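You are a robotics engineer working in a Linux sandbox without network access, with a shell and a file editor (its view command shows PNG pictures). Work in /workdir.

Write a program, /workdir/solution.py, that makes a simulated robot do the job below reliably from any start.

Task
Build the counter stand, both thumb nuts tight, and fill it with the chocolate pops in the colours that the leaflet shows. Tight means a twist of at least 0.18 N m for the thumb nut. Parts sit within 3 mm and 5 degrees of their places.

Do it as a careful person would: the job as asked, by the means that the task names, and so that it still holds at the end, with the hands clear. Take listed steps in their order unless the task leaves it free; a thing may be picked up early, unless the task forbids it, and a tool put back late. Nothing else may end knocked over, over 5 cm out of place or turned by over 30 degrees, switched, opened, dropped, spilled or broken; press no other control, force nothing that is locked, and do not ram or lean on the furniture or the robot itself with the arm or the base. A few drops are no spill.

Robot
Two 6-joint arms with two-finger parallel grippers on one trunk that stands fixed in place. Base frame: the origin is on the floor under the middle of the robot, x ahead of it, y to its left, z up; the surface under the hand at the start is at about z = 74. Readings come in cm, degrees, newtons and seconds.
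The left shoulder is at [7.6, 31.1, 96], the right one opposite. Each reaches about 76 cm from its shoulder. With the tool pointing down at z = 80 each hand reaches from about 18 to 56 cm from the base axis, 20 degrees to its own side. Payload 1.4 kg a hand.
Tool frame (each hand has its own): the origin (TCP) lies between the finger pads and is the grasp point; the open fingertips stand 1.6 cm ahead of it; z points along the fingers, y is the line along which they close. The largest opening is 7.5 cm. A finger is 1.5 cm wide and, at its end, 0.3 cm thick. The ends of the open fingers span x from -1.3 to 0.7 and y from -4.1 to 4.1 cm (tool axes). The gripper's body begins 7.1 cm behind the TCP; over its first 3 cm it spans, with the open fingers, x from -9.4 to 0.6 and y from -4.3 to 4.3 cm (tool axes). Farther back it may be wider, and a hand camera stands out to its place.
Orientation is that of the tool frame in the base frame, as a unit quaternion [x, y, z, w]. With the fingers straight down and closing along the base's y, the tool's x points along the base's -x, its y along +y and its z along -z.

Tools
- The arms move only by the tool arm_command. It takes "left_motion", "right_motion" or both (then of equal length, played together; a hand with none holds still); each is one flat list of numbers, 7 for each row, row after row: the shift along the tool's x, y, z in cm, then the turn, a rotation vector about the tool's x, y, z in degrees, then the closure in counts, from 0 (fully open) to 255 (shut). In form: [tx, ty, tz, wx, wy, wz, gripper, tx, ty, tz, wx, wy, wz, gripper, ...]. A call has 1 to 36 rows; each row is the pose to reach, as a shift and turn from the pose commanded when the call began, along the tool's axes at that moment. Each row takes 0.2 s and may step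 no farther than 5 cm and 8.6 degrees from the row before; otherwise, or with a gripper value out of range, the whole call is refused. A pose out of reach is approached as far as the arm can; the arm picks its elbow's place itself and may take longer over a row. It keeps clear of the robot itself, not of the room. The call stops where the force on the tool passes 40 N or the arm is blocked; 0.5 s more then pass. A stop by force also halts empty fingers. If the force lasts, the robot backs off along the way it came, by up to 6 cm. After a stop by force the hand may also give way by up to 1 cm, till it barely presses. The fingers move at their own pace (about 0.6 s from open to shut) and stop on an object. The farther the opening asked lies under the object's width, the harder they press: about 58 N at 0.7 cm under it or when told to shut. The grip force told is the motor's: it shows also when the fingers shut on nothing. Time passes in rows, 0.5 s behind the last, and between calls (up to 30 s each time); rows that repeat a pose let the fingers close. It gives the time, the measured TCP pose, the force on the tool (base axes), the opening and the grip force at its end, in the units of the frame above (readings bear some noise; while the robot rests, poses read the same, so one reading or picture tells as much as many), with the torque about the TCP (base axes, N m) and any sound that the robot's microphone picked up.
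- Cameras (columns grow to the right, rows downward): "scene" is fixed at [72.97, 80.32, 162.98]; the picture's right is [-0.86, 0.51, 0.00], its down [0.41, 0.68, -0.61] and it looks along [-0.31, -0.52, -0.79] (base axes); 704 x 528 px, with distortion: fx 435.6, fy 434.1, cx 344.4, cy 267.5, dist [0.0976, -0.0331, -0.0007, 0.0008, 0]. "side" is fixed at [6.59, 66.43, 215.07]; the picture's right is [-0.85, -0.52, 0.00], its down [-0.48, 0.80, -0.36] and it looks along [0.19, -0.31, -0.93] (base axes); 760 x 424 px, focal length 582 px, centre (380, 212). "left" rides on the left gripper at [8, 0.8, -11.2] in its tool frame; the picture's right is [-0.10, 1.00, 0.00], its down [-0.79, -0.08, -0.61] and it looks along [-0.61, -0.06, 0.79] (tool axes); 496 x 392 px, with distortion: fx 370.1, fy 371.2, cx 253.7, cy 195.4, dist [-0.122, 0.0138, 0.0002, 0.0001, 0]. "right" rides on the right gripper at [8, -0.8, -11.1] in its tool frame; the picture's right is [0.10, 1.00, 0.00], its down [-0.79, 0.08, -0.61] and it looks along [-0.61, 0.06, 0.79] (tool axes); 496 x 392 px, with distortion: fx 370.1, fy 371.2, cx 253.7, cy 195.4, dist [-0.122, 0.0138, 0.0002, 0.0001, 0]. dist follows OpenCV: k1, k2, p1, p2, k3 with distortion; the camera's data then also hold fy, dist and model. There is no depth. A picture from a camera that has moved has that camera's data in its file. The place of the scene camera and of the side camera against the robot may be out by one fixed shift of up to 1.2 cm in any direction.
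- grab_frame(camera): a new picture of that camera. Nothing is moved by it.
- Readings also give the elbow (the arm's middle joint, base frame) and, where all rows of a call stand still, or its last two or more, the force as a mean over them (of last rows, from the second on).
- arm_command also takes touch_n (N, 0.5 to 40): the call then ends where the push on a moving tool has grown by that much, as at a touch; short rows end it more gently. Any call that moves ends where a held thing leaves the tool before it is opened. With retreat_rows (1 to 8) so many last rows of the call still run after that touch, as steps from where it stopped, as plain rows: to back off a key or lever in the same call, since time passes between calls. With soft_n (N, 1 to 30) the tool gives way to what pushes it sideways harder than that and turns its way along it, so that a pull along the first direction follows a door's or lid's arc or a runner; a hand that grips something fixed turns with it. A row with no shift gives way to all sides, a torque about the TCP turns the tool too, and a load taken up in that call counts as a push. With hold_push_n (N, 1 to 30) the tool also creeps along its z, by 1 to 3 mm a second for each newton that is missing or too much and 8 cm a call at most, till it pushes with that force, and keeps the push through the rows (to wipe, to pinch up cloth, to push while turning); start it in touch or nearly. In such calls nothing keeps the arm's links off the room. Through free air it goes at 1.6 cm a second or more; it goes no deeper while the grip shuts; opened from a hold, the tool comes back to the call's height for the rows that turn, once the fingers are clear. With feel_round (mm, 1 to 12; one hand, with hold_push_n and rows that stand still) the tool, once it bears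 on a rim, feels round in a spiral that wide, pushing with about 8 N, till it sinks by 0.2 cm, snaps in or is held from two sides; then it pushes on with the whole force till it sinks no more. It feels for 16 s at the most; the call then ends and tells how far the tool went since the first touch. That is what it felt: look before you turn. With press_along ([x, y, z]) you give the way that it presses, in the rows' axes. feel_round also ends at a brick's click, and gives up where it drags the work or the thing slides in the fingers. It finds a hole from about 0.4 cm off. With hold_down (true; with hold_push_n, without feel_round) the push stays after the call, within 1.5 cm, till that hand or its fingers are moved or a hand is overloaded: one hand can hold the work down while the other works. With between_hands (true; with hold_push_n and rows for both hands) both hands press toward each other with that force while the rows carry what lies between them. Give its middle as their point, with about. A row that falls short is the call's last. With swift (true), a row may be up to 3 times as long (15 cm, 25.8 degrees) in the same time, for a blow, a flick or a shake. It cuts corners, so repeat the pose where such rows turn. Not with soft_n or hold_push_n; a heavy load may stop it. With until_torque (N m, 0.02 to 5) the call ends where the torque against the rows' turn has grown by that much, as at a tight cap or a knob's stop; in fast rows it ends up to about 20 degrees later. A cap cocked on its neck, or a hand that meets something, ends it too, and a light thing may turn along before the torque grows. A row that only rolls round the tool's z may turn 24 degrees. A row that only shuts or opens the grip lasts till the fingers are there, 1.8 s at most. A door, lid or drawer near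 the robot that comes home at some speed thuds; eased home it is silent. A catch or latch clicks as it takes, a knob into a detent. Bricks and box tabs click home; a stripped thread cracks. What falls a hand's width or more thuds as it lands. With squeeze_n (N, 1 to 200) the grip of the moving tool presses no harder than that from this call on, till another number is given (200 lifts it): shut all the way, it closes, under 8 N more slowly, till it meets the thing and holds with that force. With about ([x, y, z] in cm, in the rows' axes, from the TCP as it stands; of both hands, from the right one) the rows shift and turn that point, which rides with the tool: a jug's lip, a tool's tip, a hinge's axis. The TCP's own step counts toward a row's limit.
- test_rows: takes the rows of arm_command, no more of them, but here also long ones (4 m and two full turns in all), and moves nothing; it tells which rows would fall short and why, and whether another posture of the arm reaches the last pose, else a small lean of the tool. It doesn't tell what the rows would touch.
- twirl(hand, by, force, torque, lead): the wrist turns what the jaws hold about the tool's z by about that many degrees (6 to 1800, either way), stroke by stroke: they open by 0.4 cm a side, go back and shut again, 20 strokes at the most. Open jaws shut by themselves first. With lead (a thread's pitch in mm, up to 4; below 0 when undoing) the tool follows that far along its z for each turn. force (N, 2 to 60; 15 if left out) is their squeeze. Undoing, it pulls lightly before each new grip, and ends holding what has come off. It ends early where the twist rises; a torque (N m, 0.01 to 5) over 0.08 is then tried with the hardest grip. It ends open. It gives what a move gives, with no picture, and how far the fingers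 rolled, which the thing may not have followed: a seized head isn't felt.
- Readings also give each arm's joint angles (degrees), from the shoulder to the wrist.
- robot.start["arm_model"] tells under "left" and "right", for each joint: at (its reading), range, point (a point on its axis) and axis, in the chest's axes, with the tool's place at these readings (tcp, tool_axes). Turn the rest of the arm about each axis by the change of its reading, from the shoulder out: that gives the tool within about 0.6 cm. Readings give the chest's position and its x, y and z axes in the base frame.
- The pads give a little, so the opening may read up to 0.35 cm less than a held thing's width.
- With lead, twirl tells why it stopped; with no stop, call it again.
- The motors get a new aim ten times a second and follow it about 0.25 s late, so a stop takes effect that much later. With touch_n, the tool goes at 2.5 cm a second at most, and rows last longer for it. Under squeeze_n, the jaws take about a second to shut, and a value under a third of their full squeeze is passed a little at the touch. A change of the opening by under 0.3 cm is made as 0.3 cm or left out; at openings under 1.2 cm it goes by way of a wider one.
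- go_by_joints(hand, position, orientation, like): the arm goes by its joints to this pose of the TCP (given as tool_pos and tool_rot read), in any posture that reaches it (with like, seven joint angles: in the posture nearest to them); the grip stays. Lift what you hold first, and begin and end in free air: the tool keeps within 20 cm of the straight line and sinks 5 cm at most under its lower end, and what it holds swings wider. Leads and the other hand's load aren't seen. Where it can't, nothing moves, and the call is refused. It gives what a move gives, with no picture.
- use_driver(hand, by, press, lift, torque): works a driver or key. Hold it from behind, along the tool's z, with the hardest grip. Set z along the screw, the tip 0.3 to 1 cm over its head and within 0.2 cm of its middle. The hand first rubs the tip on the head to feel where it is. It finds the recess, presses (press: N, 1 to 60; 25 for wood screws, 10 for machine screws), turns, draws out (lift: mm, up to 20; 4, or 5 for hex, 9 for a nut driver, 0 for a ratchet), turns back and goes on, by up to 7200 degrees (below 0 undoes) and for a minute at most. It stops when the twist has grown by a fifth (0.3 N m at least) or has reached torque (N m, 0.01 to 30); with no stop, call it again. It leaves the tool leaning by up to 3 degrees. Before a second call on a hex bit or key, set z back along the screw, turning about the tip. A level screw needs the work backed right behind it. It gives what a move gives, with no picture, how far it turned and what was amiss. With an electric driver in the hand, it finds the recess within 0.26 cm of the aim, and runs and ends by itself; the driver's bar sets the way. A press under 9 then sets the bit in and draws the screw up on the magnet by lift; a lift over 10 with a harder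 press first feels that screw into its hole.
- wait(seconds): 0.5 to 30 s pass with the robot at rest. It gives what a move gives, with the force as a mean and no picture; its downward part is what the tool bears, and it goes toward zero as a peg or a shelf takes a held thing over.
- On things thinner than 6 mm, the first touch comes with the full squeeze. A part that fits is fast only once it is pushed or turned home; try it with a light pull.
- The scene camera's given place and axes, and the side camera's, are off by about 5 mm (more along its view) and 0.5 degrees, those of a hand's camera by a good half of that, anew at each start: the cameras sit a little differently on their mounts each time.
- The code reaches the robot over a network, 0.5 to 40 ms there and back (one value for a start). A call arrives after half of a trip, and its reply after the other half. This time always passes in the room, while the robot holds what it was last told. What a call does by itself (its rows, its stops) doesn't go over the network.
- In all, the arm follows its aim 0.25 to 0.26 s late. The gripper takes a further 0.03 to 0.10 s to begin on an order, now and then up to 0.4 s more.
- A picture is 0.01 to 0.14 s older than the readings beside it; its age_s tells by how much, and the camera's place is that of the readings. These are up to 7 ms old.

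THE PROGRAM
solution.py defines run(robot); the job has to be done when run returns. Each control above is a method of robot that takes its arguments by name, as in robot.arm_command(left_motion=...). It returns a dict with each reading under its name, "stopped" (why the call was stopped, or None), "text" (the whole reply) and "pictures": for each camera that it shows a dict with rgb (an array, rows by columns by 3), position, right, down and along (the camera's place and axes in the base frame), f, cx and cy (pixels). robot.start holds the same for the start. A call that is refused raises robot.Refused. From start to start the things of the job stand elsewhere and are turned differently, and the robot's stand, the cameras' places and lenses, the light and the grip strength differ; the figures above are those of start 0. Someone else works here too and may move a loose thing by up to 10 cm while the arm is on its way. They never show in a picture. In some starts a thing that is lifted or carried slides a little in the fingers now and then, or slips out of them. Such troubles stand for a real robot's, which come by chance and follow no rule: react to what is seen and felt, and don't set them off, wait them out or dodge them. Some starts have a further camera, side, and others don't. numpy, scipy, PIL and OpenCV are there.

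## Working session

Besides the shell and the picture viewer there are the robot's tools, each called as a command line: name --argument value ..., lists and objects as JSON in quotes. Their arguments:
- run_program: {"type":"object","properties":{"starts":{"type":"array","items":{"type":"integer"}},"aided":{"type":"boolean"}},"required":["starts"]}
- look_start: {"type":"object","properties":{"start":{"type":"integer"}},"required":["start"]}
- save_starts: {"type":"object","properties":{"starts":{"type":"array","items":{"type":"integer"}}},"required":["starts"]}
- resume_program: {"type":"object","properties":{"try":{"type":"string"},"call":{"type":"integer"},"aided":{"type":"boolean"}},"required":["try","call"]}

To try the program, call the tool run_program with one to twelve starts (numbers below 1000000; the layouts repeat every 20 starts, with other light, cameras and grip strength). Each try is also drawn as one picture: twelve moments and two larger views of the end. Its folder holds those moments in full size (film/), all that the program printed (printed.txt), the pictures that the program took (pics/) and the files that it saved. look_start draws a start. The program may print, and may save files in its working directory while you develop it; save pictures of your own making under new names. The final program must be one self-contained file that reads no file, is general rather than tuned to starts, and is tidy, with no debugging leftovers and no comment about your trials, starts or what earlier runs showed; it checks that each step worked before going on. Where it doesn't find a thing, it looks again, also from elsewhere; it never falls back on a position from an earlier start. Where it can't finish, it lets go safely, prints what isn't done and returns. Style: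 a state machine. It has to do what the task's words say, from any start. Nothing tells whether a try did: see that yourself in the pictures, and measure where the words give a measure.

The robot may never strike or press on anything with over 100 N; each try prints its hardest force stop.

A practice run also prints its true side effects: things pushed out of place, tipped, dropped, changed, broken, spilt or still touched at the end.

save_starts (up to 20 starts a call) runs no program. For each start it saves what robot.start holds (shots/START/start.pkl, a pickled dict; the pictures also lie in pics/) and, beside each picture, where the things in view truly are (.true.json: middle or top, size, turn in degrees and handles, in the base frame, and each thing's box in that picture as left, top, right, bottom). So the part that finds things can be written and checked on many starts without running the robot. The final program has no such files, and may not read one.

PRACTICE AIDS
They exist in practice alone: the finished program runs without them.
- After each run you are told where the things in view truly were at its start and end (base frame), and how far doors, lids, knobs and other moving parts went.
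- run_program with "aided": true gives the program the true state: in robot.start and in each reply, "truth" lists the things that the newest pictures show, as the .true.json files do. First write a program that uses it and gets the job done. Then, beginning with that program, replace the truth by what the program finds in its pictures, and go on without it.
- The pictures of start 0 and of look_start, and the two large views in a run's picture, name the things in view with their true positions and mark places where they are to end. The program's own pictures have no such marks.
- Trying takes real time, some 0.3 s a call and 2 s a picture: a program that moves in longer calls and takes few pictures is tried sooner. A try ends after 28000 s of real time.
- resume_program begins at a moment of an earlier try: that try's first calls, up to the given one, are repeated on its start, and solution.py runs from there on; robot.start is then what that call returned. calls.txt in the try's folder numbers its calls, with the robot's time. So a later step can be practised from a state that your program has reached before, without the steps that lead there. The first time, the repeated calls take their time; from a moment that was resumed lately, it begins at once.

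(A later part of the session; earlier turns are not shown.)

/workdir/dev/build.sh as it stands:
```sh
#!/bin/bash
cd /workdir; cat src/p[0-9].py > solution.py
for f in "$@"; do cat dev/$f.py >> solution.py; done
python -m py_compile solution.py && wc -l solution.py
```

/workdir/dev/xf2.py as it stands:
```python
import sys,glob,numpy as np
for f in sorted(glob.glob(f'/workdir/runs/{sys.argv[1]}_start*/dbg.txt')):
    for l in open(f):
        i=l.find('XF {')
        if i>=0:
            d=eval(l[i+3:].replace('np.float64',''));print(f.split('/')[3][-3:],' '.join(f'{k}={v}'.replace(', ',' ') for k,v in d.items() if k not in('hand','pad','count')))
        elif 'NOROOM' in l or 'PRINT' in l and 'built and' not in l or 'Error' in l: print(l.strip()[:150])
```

run_program --starts '[426,431,432,435,438,440]' --aided true

```text
start 426: the program ran to its end; ended at 482 s after 371 calls; force stops 0; side effects: none; picture: runs/039_start426/film.png
truly, at the start (base frame, cm): stand base middle [48.0, 29.3, 78.7], turned -90.0 degrees; stand shelf middle [34.9, 26.0, 76.6], turned -84.0 degrees; wooden pillar middle [58.9, 37.8, 76.5], turned 8.0 degrees; wooden pillar middle [45.6, -23.9, 76.5], turned -63.0 degrees; milk chocolate pop middle [59.7, 30.8, 74.9], turned 15.0 degrees; white chocolate pop middle [63.7, 1.2, 74.9], turned 7.0 degrees; ruby chocolate pop middle [62.5, 14.9, 74.9], turned -58.0 degrees; milk chocolate pop middle [40.8, 47.9, 76.2], turned -150.0 degrees; white chocolate pop middle [46.0, 73.3, 74.9], turned 9.0 degrees; ruby chocolate pop middle [38.6, -1.1, 74.9], turned -101.0 degrees; milk chocolate pop middle [72.4, 54.3, 74.9], turned 9.0 degrees; white chocolate pop middle [66.5, 53.9, 74.9], turned -140.0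 degrees; ruby chocolate pop middle [48.3, -15.7, 74.9], turned -88.0 degrees; thumb nut middle [29.4, 48.7, 74.8], turned 9.0 degrees; thumb nut middle [47.5, 7.1, 74.8], turned -116.0 degrees; drying block middle [46.5, -7.5, 75.3], turned -90.0 degrees
truly, at the end (base frame, cm): stand base middle [48.0, 29.3, 78.7], turned -90.0 degrees; stand shelf middle [34.9, 26.0, 76.6], turned -84.0 degrees; wooden pillar middle [58.9, 37.8, 76.5], turned 8.0 degrees; wooden pillar middle [45.6, -23.9, 76.5], turned -63.0 degrees; milk chocolate pop middle [44.0, 40.2, 80.7], turned 17.0 degrees; white chocolate pop middle [63.7, 1.2, 74.9], turned 7.0 degrees; ruby chocolate pop middle [62.5, 14.9, 74.9], turned -58.0 degrees; milk chocolate pop middle [40.8, 47.9, 76.2], turned -150.0 degrees; white chocolate pop middle [43.5, 18.6, 80.6], turned -6.0 degrees; ruby chocolate pop middle [38.6, -1.1, 74.9], turned -101.0 degrees; milk chocolate pop middle [72.4, 54.3, 74.9], turned 9.0 degrees; white chocolate pop middle [66.5, 53.9, 74.9], turned -140.0 degrees; ruby chocolate pop middle [48.3, -15.7, 74.9], turned -88.0 degrees; thumb nut middle [29.4, 48.7, 74.8], turned 9.0 degrees; thumb nut middle [47.5, 7.1, 74.8], turned -116.0 degrees; drying block middle [46.5, 57.5, 75.3], turned -90.0 degrees
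The stand is built and filled.

start 431: the program ran to its end; ended at 467 s after 360 calls; force stops 0; side effects: none; picture: runs/039_start431/film.png
truly, at the start (base frame, cm): stand base middle [37.8, 32.0, 78.7], turned 90.0 degrees; stand shelf middle [25.6, 36.5, 76.6], turned -89.0 degrees; wooden pillar middle [54.4, 49.3, 76.5], turned 22.0 degrees; wooden pillar middle [53.3, -8.0, 76.5], turned 9.0 degrees; milk chocolate pop middle [68.9, 56.9, 74.9], turned -149.0 degrees; white chocolate pop middle [20.9, 13.5, 74.7], turned 92.0 degrees; ruby chocolate pop middle [52.1, 22.0, 74.9], turned 69.0 degrees; milk chocolate pop middle [54.8, 37.3, 74.9], turned -54.0 degrees; white chocolate pop middle [57.5, 72.5, 74.9], turned -173.0 degrees; ruby chocolate pop middle [40.8, -4.5, 74.9], turned -88.0 degrees; milk chocolate pop middle [23.8, 58.7, 74.9], turned 50.0 degrees; white chocolate pop middle [46.5, 78.0, 74.9], turned -135.0 degrees; ruby chocolate pop middle [53.5, 8.5, 74.9], turned -107.0 degrees; thumb nut middle [66.1, 67.6, 74.8], turned 139.0 degrees; thumb nut middle [24.2, -9.9, 74.8], turned -50.0 degrees; shelf rest middle [25.6, 36.5, 74.6], turned -89.0 degrees
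truly, at the end (base frame, cm): stand base middle [37.8, 32.0, 78.7], turned 90.0 degrees; stand shelf middle [25.6, 36.5, 76.6], turned -89.0 degrees; wooden pillar middle [54.4, 49.3, 76.5], turned 22.0 degrees; wooden pillar middle [53.3, -8.0, 76.5], turned 9.0 degrees; milk chocolate pop middle [68.9, 56.9, 74.9], turned -149.0 degrees; white chocolate pop middle [42.0, 43.1, 80.6], turned 66.0 degrees; ruby chocolate pop middle [52.1, 22.0, 74.9], turned 69.0 degrees; milk chocolate pop middle [41.8, 21.0, 80.7], turned -4.0 degrees; white chocolate pop middle [57.5, 72.5, 74.9], turned -173.0 degrees; ruby chocolate pop middle [40.8, -4.5, 74.9], turned -88.0 degrees; milk chocolate pop middle [23.8, 58.7, 74.9], turned 50.0 degrees; white chocolate pop middle [46.5, 78.0, 74.9], turned -135.0 degrees; ruby chocolate pop middle [53.5, 8.5, 74.9], turned -107.0 degrees; thumb nut middle [66.1, 67.6, 74.8], turned 139.0 degrees; thumb nut middle [24.2, -9.9, 74.8], turned -50.0 degrees; shelf rest middle [25.6, 36.5, 74.6], turned -89.0 degrees
The stand is built and filled.

start 432: the program ran to its end; ended at 535 s after 404 calls; force stops 0; side effects: none; picture: runs/039_start432/film.png
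truly, at the start (base frame, cm): stand base middle [49.8, 29.9, 78.7], turned -80.0 degrees; stand shelf middle [31.0, 33.7, 76.6], turned -90.0 degrees; wooden pillar middle [50.2, 50.0, 76.5], turned -143.0 degrees; wooden pillar middle [58.1, 3.6, 76.5], turned 178.0 degrees; milk chocolate pop middle [46.3, 56.5, 74.9], turned 80.0 degrees; white chocolate pop middle [25.7, -5.3, 74.9], turned 178.0 degrees; ruby chocolate pop middle [51.4, -15.0, 74.9], turned 69.0 degrees; milk chocolate pop middle [60.0, 70.3, 74.9], turned 44.0 degrees; white chocolate pop middle [40.6, 76.7, 74.9], turned 138.0 degrees; ruby chocolate pop middle [48.3, 7.7, 74.9], turned 76.0 degrees; milk chocolate pop middle [58.2, 56.2, 74.9], turned -137.0 degrees; white chocolate pop middle [39.2, 49.8, 74.9], turned 99.0 degrees; ruby chocolate pop middle [40.2, -18.2, 74.9], turned 1.0 degrees; thumb nut middle [36.8, 43.4, 74.8], turned -41.0 degrees; thumb nut middle [39.7, 9.9, 74.8], turned -173.0 degrees; drying block middle [41.5, -2.5, 75.3], turned -90.0 degrees
truly, at the end (base frame, cm): stand base middle [49.8, 29.9, 78.7], turned -80.0 degrees; stand shelf middle [31.0, 33.7, 76.6], turned -90.0 degrees; wooden pillar middle [50.2, 50.0, 76.5], turned -143.0 degrees; wooden pillar middle [58.1, 3.6, 76.5], turned 178.0 degrees; milk chocolate pop middle [46.3, 56.5, 74.9], turned 80.0 degrees; white chocolate pop middle [47.8, 18.7, 80.6], turned 162.0 degrees; ruby chocolate pop middle [51.4, -15.0, 74.9], turned 69.0 degrees; milk chocolate pop middle [60.0, 70.3, 74.9], turned 44.0 degrees; white chocolate pop middle [40.6, 76.7, 74.9], turned 138.0 degrees; ruby chocolate pop middle [48.3, 7.7, 74.9], turned 76.0 degrees; milk chocolate pop middle [46.8, 23.8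, 80.7], turned 19.0 degrees; white chocolate pop middle [39.2, 49.8, 74.9], turned 99.0 degrees; ruby chocolate pop middle [40.2, -18.2, 74.9], turned 1.0 degrees; thumb nut middle [36.8, 43.4, 74.8], turned -41.0 degrees; thumb nut middle [39.7, 9.9, 74.8], turned -173.0 degrees; shelf rest middle [30.3, 28.8, 74.6], turned -82.0 degrees
The stand is built and filled.

start 435: the program ran to its end; ended at 503 s after 366 calls; force stops 0; side effects: none; picture: runs/039_start435/film.png
truly, at the start (base frame, cm): stand base middle [44.0, 10.0, 78.7], turned -90.0 degrees; stand shelf middle [30.2, 9.4, 76.6], turned -99.0 degrees; wooden pillar middle [62.5, 11.9, 76.5], turned 30.0 degrees; wooden pillar middle [32.2, -13.6, 76.5], turned -150.0 degrees; milk chocolate pop middle [55.5, 20.2, 74.9], turned 172.0 degrees; white chocolate pop middle [41.3, -9.9, 74.9], turned 99.0 degrees; ruby chocolate pop middle [43.3, -38.3, 74.9], turned 117.0 degrees; milk chocolate pop middle [35.8, 34.9, 74.9], turned -108.0 degrees; white chocolate pop middle [37.9, 29.9, 74.9], turned -55.0 degrees; ruby chocolate pop middle [50.7, -14.8, 74.9], turned -72.0 degrees; milk chocolate pop middle [53.6, 39.1, 76.5], turned 25.0 degrees; white chocolate pop middle [44.1, 51.1, 76.5], turned -26.0 degrees; ruby chocolate pop middle [59.1, -2.7, 74.9], turned 73.0 degrees; thumb nut middle [55.1, 4.4, 74.8], turned 113.0 degrees; thumb nut middle [62.6, -15.4, 74.8], turned 113.0 degrees; drying block middle [41.5, -22.5, 75.3], turned -90.0 degrees
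truly, at the end (base frame, cm): stand base middle [44.0, 10.0, 78.7], turned -90.0 degrees; stand shelf middle [30.2, 9.4, 76.6], turned -99.0 degrees; wooden pillar middle [62.5, 11.9, 76.5], turned 30.0 degrees; wooden pillar middle [32.2, -13.6, 76.5], turned -150.0 degrees; milk chocolate pop middle [55.5, 20.2, 74.9], turned 172.0 degrees; white chocolate pop middle [41.3, -9.9, 74.9], turned 99.0 degrees; ruby chocolate pop middle [43.3, -38.3, 74.9], turned 117.0 degrees; milk chocolate pop middle [35.8, 34.9, 74.9], turned -108.0 degrees; white chocolate pop middle [37.9, 29.9, 74.9], turned -55.0 degrees; ruby chocolate pop middle [50.7, -14.8, 74.9], turned -72.0 degrees; milk chocolate pop middle [40.1, 4.5, 80.7], turned -25.0 degrees; white chocolate pop middle [39.4, -0.8, 80.6], turned 171.0 degrees; ruby chocolate pop middle [59.1, -2.7, 74.9], turned 73.0 degrees; thumb nut middle [55.1, 4.4, 74.8], turned 113.0 degrees; thumb nut middle [62.6, -15.4, 74.8], turned 113.0 degrees; drying block middle [41.3, 45.9, 75.3], turned -98.0 degrees
The stand is built and filled.

start 438: the program ran to its end; ended at 508 s after 370 calls; force stops 0; side effects: none; picture: runs/039_start438/film.png
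truly, at the start (base frame, cm): stand base middle [43.8, 16.5, 78.7], turned -89.0 degrees; stand shelf middle [30.6, 16.1, 76.6], turned -90.0 degrees; wooden pillar middle [55.1, 24.5, 76.5], turned 5.0 degrees; wooden pillar middle [34.9, -31.5, 76.5], turned 142.0 degrees; milk chocolate pop middle [58.0, 35.7, 74.9], turned 45.0 degrees; white chocolate pop middle [62.2, -2.0, 74.9], turned -54.0 degrees; ruby chocolate pop middle [31.7, -5.1, 74.9], turned -128.0 degrees; milk chocolate pop middle [32.1, 38.6, 74.9], turned -119.0 degrees; white chocolate pop middle [63.9, 43.7, 74.9], turned -177.0 degrees; ruby chocolate pop middle [53.7, -28.3, 74.9], turned 134.0 degrees; milk chocolate pop middle [32.0, 55.5, 74.9], turned 106.0 degrees; white chocolate pop middle [43.1, 58.8, 74.9], turned 134.0 degrees; ruby chocolate pop middle [46.5, -5.0, 74.9], turned -5.0 degrees; thumb nut middle [45.6, 36.8, 74.8], turned -130.0 degrees; thumb nut middle [48.5, -3.5, 74.8], turned 94.0 degrees; drying block middle [41.5, 47.5, 75.3], turned -90.0 degrees
truly, at the end (base frame, cm): stand base middle [43.8, 16.5, 78.7], turned -89.0 degrees; stand shelf middle [30.6, 16.1, 76.6], turned -90.0 degrees; wooden pillar middle [55.1, 24.5, 76.5], turned 5.0 degrees; wooden pillar middle [34.9, -31.5, 76.5], turned 142.0 degrees; milk chocolate pop middle [58.0, 35.7, 74.9], turned 45.0 degrees; white chocolate pop middle [39.7, 6.0, 80.6], turned -148.0 degrees; ruby chocolate pop middle [31.7, -5.1, 74.9], turned -128.0 degrees; milk chocolate pop middle [39.4, 11.2, 80.7], turned -3.0 degrees; white chocolate pop middle [63.9, 43.7, 74.9], turned -177.0 degrees; ruby chocolate pop middle [53.7, -28.3, 74.9], turned 134.0 degrees; milk chocolate pop middle [32.0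, 55.5, 74.9], turned 106.0 degrees; white chocolate pop middle [43.1, 58.8, 74.9], turned 134.0 degrees; ruby chocolate pop middle [46.5, -5.0, 74.9], turned -5.0 degrees; thumb nut middle [45.6, 36.8, 74.8], turned -130.0 degrees; thumb nut middle [48.5, -3.5, 74.8], turned 94.0 degrees; drying block middle [41.5, 47.5, 75.3], turned -90.0 degrees
The stand is built and filled.

start 440: the program ran to its end; ended at 512 s after 381 calls; force stops 0; side effects: none; picture: runs/039_start440/film.png
truly, at the start (base frame, cm): stand base middle [44.3, 21.6, 78.7], turned -89.0 degrees; stand shelf middle [31.0, 20.0, 76.6], turned -90.0 degrees; wooden pillar middle [40.0, 44.7, 76.5], turned -98.0 degrees; wooden pillar middle [49.5, 1.6, 76.5], turned 83.0 degrees; milk chocolate pop middle [26.1, 38.2, 74.9], turned 176.0 degrees; white chocolate pop middle [57.2, 2.5, 74.9], turned -149.0 degrees; ruby chocolate pop middle [27.7, -1.5, 74.9], turned 34.0 degrees; milk chocolate pop middle [44.9, 68.0, 74.9], turned 52.0 degrees; white chocolate pop middle [32.0, 63.6, 74.9], turned 128.0 degrees; ruby chocolate pop middle [41.8, -21.9, 77.2], turned 38.0 degrees; milk chocolate pop middle [26.6, 47.0, 74.9], turned -122.0 degrees; white chocolate pop middle [54.8, 48.4, 74.9], turned 152.0 degrees; ruby chocolate pop middle [48.0, -23.7, 74.9], turned -79.0 degrees; thumb nut middle [63.6, 51.2, 74.8], turned -52.0 degrees; thumb nut middle [44.0, 0.0, 74.8], turned 163.0 degrees; drying block middle [41.5, 52.5, 75.3], turned -90.0 degrees
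truly, at the end (base frame, cm): stand base middle [44.3, 21.6, 78.7], turned -89.0 degrees; stand shelf middle [31.0, 20.0, 76.6], turned -90.0 degrees; wooden pillar middle [40.0, 44.7, 76.5], turned -98.0 degrees; wooden pillar middle [49.5, 1.6, 76.5], turned 83.0 degrees; milk chocolate pop middle [26.1, 38.2, 74.9], turned 176.0 degrees; white chocolate pop middle [39.9, 10.8, 80.6], turned -48.0 degrees; ruby chocolate pop middle [27.7, -1.5, 74.9], turned 34.0 degrees; milk chocolate pop middle [40.2, 16.1, 80.7], turned -13.0 degrees; white chocolate pop middle [32.0, 63.6, 74.9], turned 128.0 degrees; ruby chocolate pop middle [41.8, -21.9, 77.2], turned 38.0 degrees; milk chocolate pop middle [26.6, 47.0, 74.9], turned -122.0 degrees; white chocolate pop middle [54.8, 48.4, 74.9], turned 152.0 degrees; ruby chocolate pop middle [48.0, -23.7, 74.9], turned -79.0 degrees; thumb nut middle [63.6, 51.2, 74.8], turned -52.0 degrees; thumb nut middle [44.0, 0.0, 74.8], turned 163.0 degrees; drying block middle [41.5, 52.5, 75.3], turned -90.0 degrees
The stand is built and filled.
```

```bash
cd /workdir; python3 dev/xf2.py 039
```

```text
426 gap=1.9 pace=0.04 op=1 yt=-10 zt=41 room=3.2 rel=[3 4] W=[[-0.44 0.06] [-0.35 -0.01] [0.04 -0.0]] B=[[0.04 -0.02] [0.09 -0.03]] A=[4 3 1] end=[-0.5 0.19] true=5 calls=22
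426 gap=2.4 pace=0.012 op=1 yt=-10 zt=41 room=3.3 rel=[4 5] W=[[-0.57 0.14] [-0.21 -0.13] [0.15 0.16]] B=[[0.11 -0.06] [0.18 0.12]] A=[5 2 2] end=[0.08 0.55] true=5 calls=23
426 gap=2.4 pace=0.012 op=0 yt=-10 zt=41 room=3.3 rel=[4 5] W=[[-0.5 0.14] [-0.31 -0.11] [0.35 0.01]] B=[[0.07 -0.07] [0.39 0.06]] A=[5 3 3] end=[0.34 0.0] true=3 calls=23
426 gap=1.9 pace=0.012 op=0 yt=-10 zt=41 room=3.2 rel=[1 4] W=[[-0.04 -0.47] [-0.05 -0.47]] B=[[0.37 -0.46]] A=[4 4] end=[-0.04 -0.47] true=4 calls=17
426 gap=1.9 pace=0.012 op=0 yt=-34 zt=48 room=3.7 rel=[4 6] W=[[-0.55 -0.33] [-0.23 -0.21] [0.19 -0.13]] B=[[0.13 -0.16] [0.16 -0.06]] A=[5 3 2] end=[0.19 -0.12] true=2 calls=24
426 gap=2.4 pace=0.012 op=1 yt=-34 zt=48 room=3.5 rel=[2 3] W=[[-0.47 -0.17] [-0.29 -0.24] [0.29 -0.21]] B=[[0.13 -0.18] [0.29 -0.26]] A=[4 3 3] end=[0.28 -0.22] true=3 calls=21
426 gap=1.9 pace=0.04 op=0 yt=-34 zt=48 room=3.7 rel=[3 5] W=[[-0.55 -0.19] [-0.02 -0.57]] B=[[0.33 -0.6]] A=[5 4] end=[-0.01 -0.58] true=5 calls=19
426 gap=1.9 pace=0.04 op=1 yt=-34 zt=48 room=3.7 rel=[4 4] W=[[-0.7 0.15] [-0.3 -0.09] [0.06 -0.06]] B=[[0.11 -0.09] [0.09 -0.05]] A=[6 3 0] end=[-0.19 0.38] true=4 calls=24
431 gap=2.4 pace=0.012 op=1 yt=4 zt=-56 room=1.9 rel=[5 5] W=[[-0.55 0.01] [-0.27 0.03] [0.1 -0.08]] B=[[0.18 0.03] [0.21 0.02]] A=[5 3 0] end=[-0.13 0.63] true=6 calls=20
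431 gap=1.9 pace=0.04 op=1 yt=4 zt=-56 room=1.7 rel=[5 6] W=[[-0.67 -0.03] [-0.25 -0.0] [0.11 -0.02]] B=[[0.11 -0.07] [0.15 -0.08]] A=[6 3 0] end=[-0.42 0.38] true=6 calls=24
431 gap=1.9 pace=0.012 op=0 yt=4 zt=-56 room=1.7 rel=[6 6] W=[[-0.81 -0.63] [-0.25 -0.13] [0.11 0.01]] B=[[0.15 -0.07] [0.21 0.02]] A=[6 3 0] end=[-0.5 0.35] true=6 calls=26
431 gap=1.9 pace=0.04 op=0 yt=4 zt=-56 room=1.7 rel=[6 6] W=[[-0.61 0.19] [-0.08 0.41]] B=[[0.32 0.44]] A=[6 3] end=[-0.14 0.45] true=4 calls=17
431 gap=1.9 pace=0.04 op=0 yt=-13 zt=40 room=2.8 rel=[4 5] W=[[-0.63 0.05] [-0.12 -0.23] [0.08 0.03]] B=[[0.14 -0.13] [0.17 0.04]] A=[6 2 0] end=[-0.16 -0.39] true=3 calls=24
431 gap=2.4 pace=0.04 op=1 yt=-13 zt=40 room=3.0 rel=[4 5] W=[[-0.57 -0.21] [-0.25 -0.08] [0.18 -0.13]] B=[[0.1 -0.03] [0.22 -0.13]] A=[5 3 1] end=[0.14 -0.7] true=5 calls=22
431 gap=2.4 pace=0.012 op=1 yt=-13 zt=40 room=3.0 rel=[4 5] W=[[-0.55 -0.22] [0.14 -0.63]] B=[[0.54 -0.58]] A=[5 5] end=[0.13 -0.64] true=5 calls=17
431 gap=1.9 pace=0.04 op=1 yt=-13 zt=40 room=2.8 rel=[4 4] W=[[-0.4 -0.36] [0.09 0.06]] B=[[0.56 0.09]] A=[4 2] end=[0.39 -0.2] true=4 calls=17
432 gap=1.9 pace=0.04 op=0 yt=14 zt=32 room=4.0 rel=[5 5] W=[[-0.55 -0.07] [0.04 -0.52]] B=[[0.45 -0.59]] A=[5 5] end=[0.03 -0.52] true=5 calls=20
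432 gap=1.9 pace=0.012 op=1 yt=14 zt=32 room=4.0 rel=[3 4] W=[[-0.3 -0.39] [0.08 -0.58]] B=[[0.42 -0.63]] A=[4 5] end=[0.33 -0.55] true=6 calls=17
432 gap=1.9 pace=0.012 op=0 yt=14 zt=32 room=4.0 rel=[2 5] W=[[-0.51 -0.38] [0.1 -0.6]] B=[[0.5 -0.55]] A=[5 5] end=[0.09 -0.58] true=5 calls=19
432 gap=2.4 pace=0.04 op=0 yt=14 zt=32 room=4.0 rel=[2 5] W=[[-0.15 -0.48] [0.26 -0.6]] B=[[0.69 -0.62]] A=[5 6] end=[0.23 -0.57] true=6 calls=18
432 gap=2.4 pace=0.04 op=1 yt=16 zt=43 room=3.0 rel=[3 4] W=[[-0.46 -0.2] [-0.42 0.19] [0.17 0.05]] B=[[0.05 0.14] [0.12 0.11]] A=[4 3 1] end=[0.19 0.05] true=1 calls=22
432 gap=2.4 pace=0.012 op=1 yt=16 zt=43 room=3.0 rel=[1 2] W=[[-0.35 -0.0] [-0.28 0.15] [0.12 0.2]] B=[[0.17 0.17] [0.22 0.18]] A=[2 2 2] end=[0.17 0.19] true=2 calls=23
432 gap=1.9 pace=0.012 op=1 yt=16 zt=43 room=2.9 rel=[0 3] W=[[-0.26 0.34] [-0.19 0.41]] B=[[0.24 0.5]] A=[3 4] end=[-0.14 0.44] true=4 calls=18
432 gap=1.9 pace=0.04 op=1 yt=16 zt=43 room=2.9 rel=[3 5] W=[[-0.66 0.38] [-0.27 0.32] [0.19 0.34]] B=[[0.16 0.33] [0.24 0.34]] A=[6 3 3] end=[0.18 0.39] true=4 calls=22
435 gap=1.9 pace=0.012 op=0 yt=14 zt=15 room=4.0 rel=[5 5] W=[[-0.52 0.01] [-0.31 0.11] [0.12 0.01]] B=[[0.14 0.1] [0.16 0.07]] A=[5 3 1] end=[-0.0 -0.49] true=4 calls=23
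435 gap=1.9 pace=0.04 op=1 yt=14 zt=15 room=4.0 rel=[4 4] W=[[-0.61 -0.01] [-0.04 -0.15] [0.07 -0.36]] B=[[0.33 -0.16] [0.32 -0.26]] A=[5 2 3] end=[0.02 -0.43] true=3 calls=24
435 gap=1.9 pace=0.012 op=1 yt=14 zt=15 room=4.0 rel=[3 6] W=[[-0.52 -0.18] [0.1 -0.62]] B=[[0.48 -0.64]] A=[5 5] end=[0.1 -0.64] true=6 calls=17
435 gap=2.4 pace=0.012 op=0 yt=14 zt=15 room=4.0 rel=[3 5] W=[[-0.53 -0.3] [0.26 -0.59]] B=[[0.67 -0.69]] A=[5 6] end=[0.24 -0.59] true=6 calls=19
435 gap=1.9 pace=0.04 op=0 yt=17 zt=17 room=0.1 rel=[3 6] W=[[-0.6 0.16] [-0.17 0.33] [0.11 0.22]] B=[[0.22 0.25] [0.3 0.25]] A=[6 4 1] end=[-0.06 0.48] true=4 calls=24
435 gap=1.9 pace=0.012 op=0 yt=17 zt=17 room=0.1 rel=[4 5] W=[[-0.42 0.09] [-0.13 0.32] [0.17 -0.1]] B=[[0.24 0.22] [0.35 -0.09]] A=[4 3 1] end=[0.14 -0.11] true=1 calls=24
435 gap=2.4 pace=0.012 op=1 yt=17 zt=17 room=0.3 rel=[7 6] W=[[-0.55 0.23] [-0.33 0.13] [0.13 0.05]] B=[[0.06 0.14] [0.11 0.05]] A=[6 4 0] end=[-0.47 -0.21] true=5 calls=21
435 gap=2.4 pace=0.012 op=0 yt=17 zt=17 room=0.3 rel=[5 6] W=[[-0.58 -0.12] [0.16 -0.36]] B=[[0.5 -0.29]] A=[6 4] end=[0.01 -0.54] true=5 calls=19
438 gap=1.9 pace=0.012 op=1 yt=15 zt=40 room=2.9 rel=[2 2] W=[[-0.28 -0.11] [-0.11 -0.31] [0.09 -0.37]] B=[[0.29 -0.27] [0.3 -0.4]] A=[2 3 4] end=[0.1 -0.38] true=4 calls=24
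438 gap=1.9 pace=0.04 op=1 yt=15 zt=40 room=2.8 rel=[3 6] W=[[-0.56 -0.3] [-0.01 -0.5]] B=[[0.38 -0.48]] A=[6 5] end=[-0.01 -0.53] true=5 calls=17
438 gap=2.4 pace=0.012 op=1 yt=15 zt=40 room=2.9 rel=[3 5] W=[[-0.62 -0.26] [0.63 0.35]] B=[[1.06 0.33]] A=[6 6] end=[0.63 0.36] true=6 calls=18
438 gap=2.4 pace=0.012 op=0 yt=15 zt=40 room=2.9 rel=[2 2] W=[[-0.29 0.16] [-0.29 0.16] [0.36 -0.06]] B=[[0.14 0.15] [0.4 -0.08]] A=[2 2 3] end=[0.34 -0.08] true=3 calls=24
438 gap=2.4 pace=0.012 op=1 yt=-19 zt=45 room=2.7 rel=[5 5] W=[[-0.51 -0.19] [-0.49 -0.12] [0.2 0.06]] B=[[-0.02 -0.09] [0.1 0.01]] A=[5 4 1] end=[-0.42 0.23] true=4 calls=22
438 gap=2.4 pace=0.012 op=0 yt=-19 zt=45 room=2.7 rel=[4 4] W=[[-0.43 0.13] [-0.28 0.0] [0.12 -0.06]] B=[[0.1 -0.06] [0.14 -0.02]] A=[4 3 1] end=[0.19 -0.14] true=1 calls=22
438 gap=1.9 pace=0.012 op=0 yt=-19 zt=45 room=2.5 rel=[2 4] W=[[-0.28 -0.42] [-0.12 -0.75]] B=[[0.32 -0.71]] A=[4 6] end=[-0.11 -0.76] true=6 calls=17
438 gap=1.9 pace=0.012 op=1 yt=-19 zt=45 room=2.5 rel=[3 5] W=[[-0.58 -0.29] [-0.08 -0.58]] B=[[0.32 -0.54]] A=[5 5] end=[-0.11 -0.59] true=5 calls=18
440 gap=2.4 pace=0.012 op=0 yt=-22 zt=35 room=4.0 rel=[2 3] W=[[-0.42 -0.08] [-0.21 -0.31] [0.25 -0.24]] B=[[0.2 -0.25] [0.44 -0.28]] A=[3 3 3] end=[0.27 -0.21] true=3 calls=25
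440 gap=1.9 pace=0.04 op=1 yt=-22 zt=35 room=4.0 rel=[3 3] W=[[-0.33 -0.21] [0.06 -0.55]] B=[[0.42 -0.51]] A=[3 5] end=[0.1 -0.58] true=5 calls=18
440 gap=2.4 pace=0.04 op=0 yt=-22 zt=35 room=4.0 rel=[3 3] W=[[-0.38 -0.08] [-0.3 -0.14] [0.23 0.04]] B=[[0.11 -0.05] [0.25 0.02]] A=[3 3 2] end=[0.24 0.05] true=2 calls=23
440 gap=1.9 pace=0.012 op=1 yt=-22 zt=35 room=4.0 rel=[1 4] W=[[-0.42 -0.26] [-0.27 -0.22] [0.22 -0.2]] B=[[0.12 -0.17] [0.3 -0.18]] A=[4 3 2] end=[0.22 -0.18] true=2 calls=21
440 gap=2.4 pace=0.012 op=0 yt=-28 zt=47 room=2.7 rel=[2 3] W=[[-0.42 -0.04] [-0.27 -0.17] [0.22 -0.13]] B=[[0.11 -0.15] [0.3 -0.15]] A=[3 2 2] end=[0.22 -0.14] true=2 calls=23
440 gap=1.9 pace=0.04 op=1 yt=-28 zt=47 room=2.6 rel=[2 2] W=[[-0.32 -0.06] [-0.16 -0.22] [0.12 -0.35]] B=[[0.18 -0.23] [0.3 -0.34]] A=[2 2 3] end=[0.12 -0.36] true=3 calls=22
440 gap=2.4 pace=0.04 op=0 yt=-28 zt=47 room=2.7 rel=[3 5] W=[[-0.69 -0.21] [-0.32 -0.14] [0.06 -0.04]] B=[[0.09 -0.13] [0.12 -0.04]] A=[6 3 0] end=[-0.15 -0.54] true=4 calls=22
440 gap=2.4 pace=0.012 op=1 yt=-28 zt=47 room=2.7 rel=[4 5] W=[[-0.67 -0.12] [-0.31 -0.14] [0.11 -0.06]] B=[[0.12 -0.13] [0.16 -0.03]] A=[6 3 1] end=[-0.04 0.02] true=1 calls=21
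```

```bash
cd /workdir; rm -rf src_upright; cp -r src src_upright; cp src_034/p*.py src/; dev/build.sh; cmp solution.py dev/solution_034.py && echo same; ls start0/pics runs/034_start308 | head -30; cat dev/end.py | head -40
```

```text
2585 solution.py
same
runs/034_start308:
calls.txt
film
film.png
pics
printed.txt
solution.py

start0/pics:
000_left.json
000_left.png
000_right.json
000_right.png
000_scene.json
000_scene.png
000_side.json
000_side.png
import sys,numpy as np
sys.path.insert(0,'/workdir');import solution as S
for l in open(sys.argv[1]):
    n,r=l.split(' ',1);T=[(a.split()[0],np.array(a.split()[1:],float)) for a in r.split(';')]
    b=T[0][1];P=[v for k,v in T if k=='P'];d=P[0][:2]-P[1][:2];a=np.arctan2(d[1],d[0])-np.pi/2
    if abs((np.degrees(a)-b[3]-90+180)%360-180)>90:a+=np.pi
    R=np.array([[np.cos(a),np.sin(a)],[-np.sin(a),np.cos(a)]]);L=[(k,R@(v[:2]-b[:2]),v[2]) for k,v in T[1:]]
    fr=max(np.hypot(p[0]-S.ROW_X,abs(p[1])-(0 if k=='S' else S.ROD_Y)) for k,p,z in L if k in 'SPN')
    pops=[(k,p,z) for k,p,z in L if k in 'mwr'];out=[];off=[]
    for row,x,top in((S.SHELF_ROW,S.ROW_X,True),(S.BASE_ROW,-S.ROW_X,False)):
        q=sorted([t for t in pops if (t[2]>84)==top],key=lambda t:-t[1][1]);out.append(''.join(t[0] for t in q))
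        off+=[np.hypot(t[1][0]-x,t[1][1]-y) for t,y in zip(q,sorted(row,reverse=True))]
    print(n,out,'frame off %.2f'%fr,'pop middle off',np.round(off,2))
```

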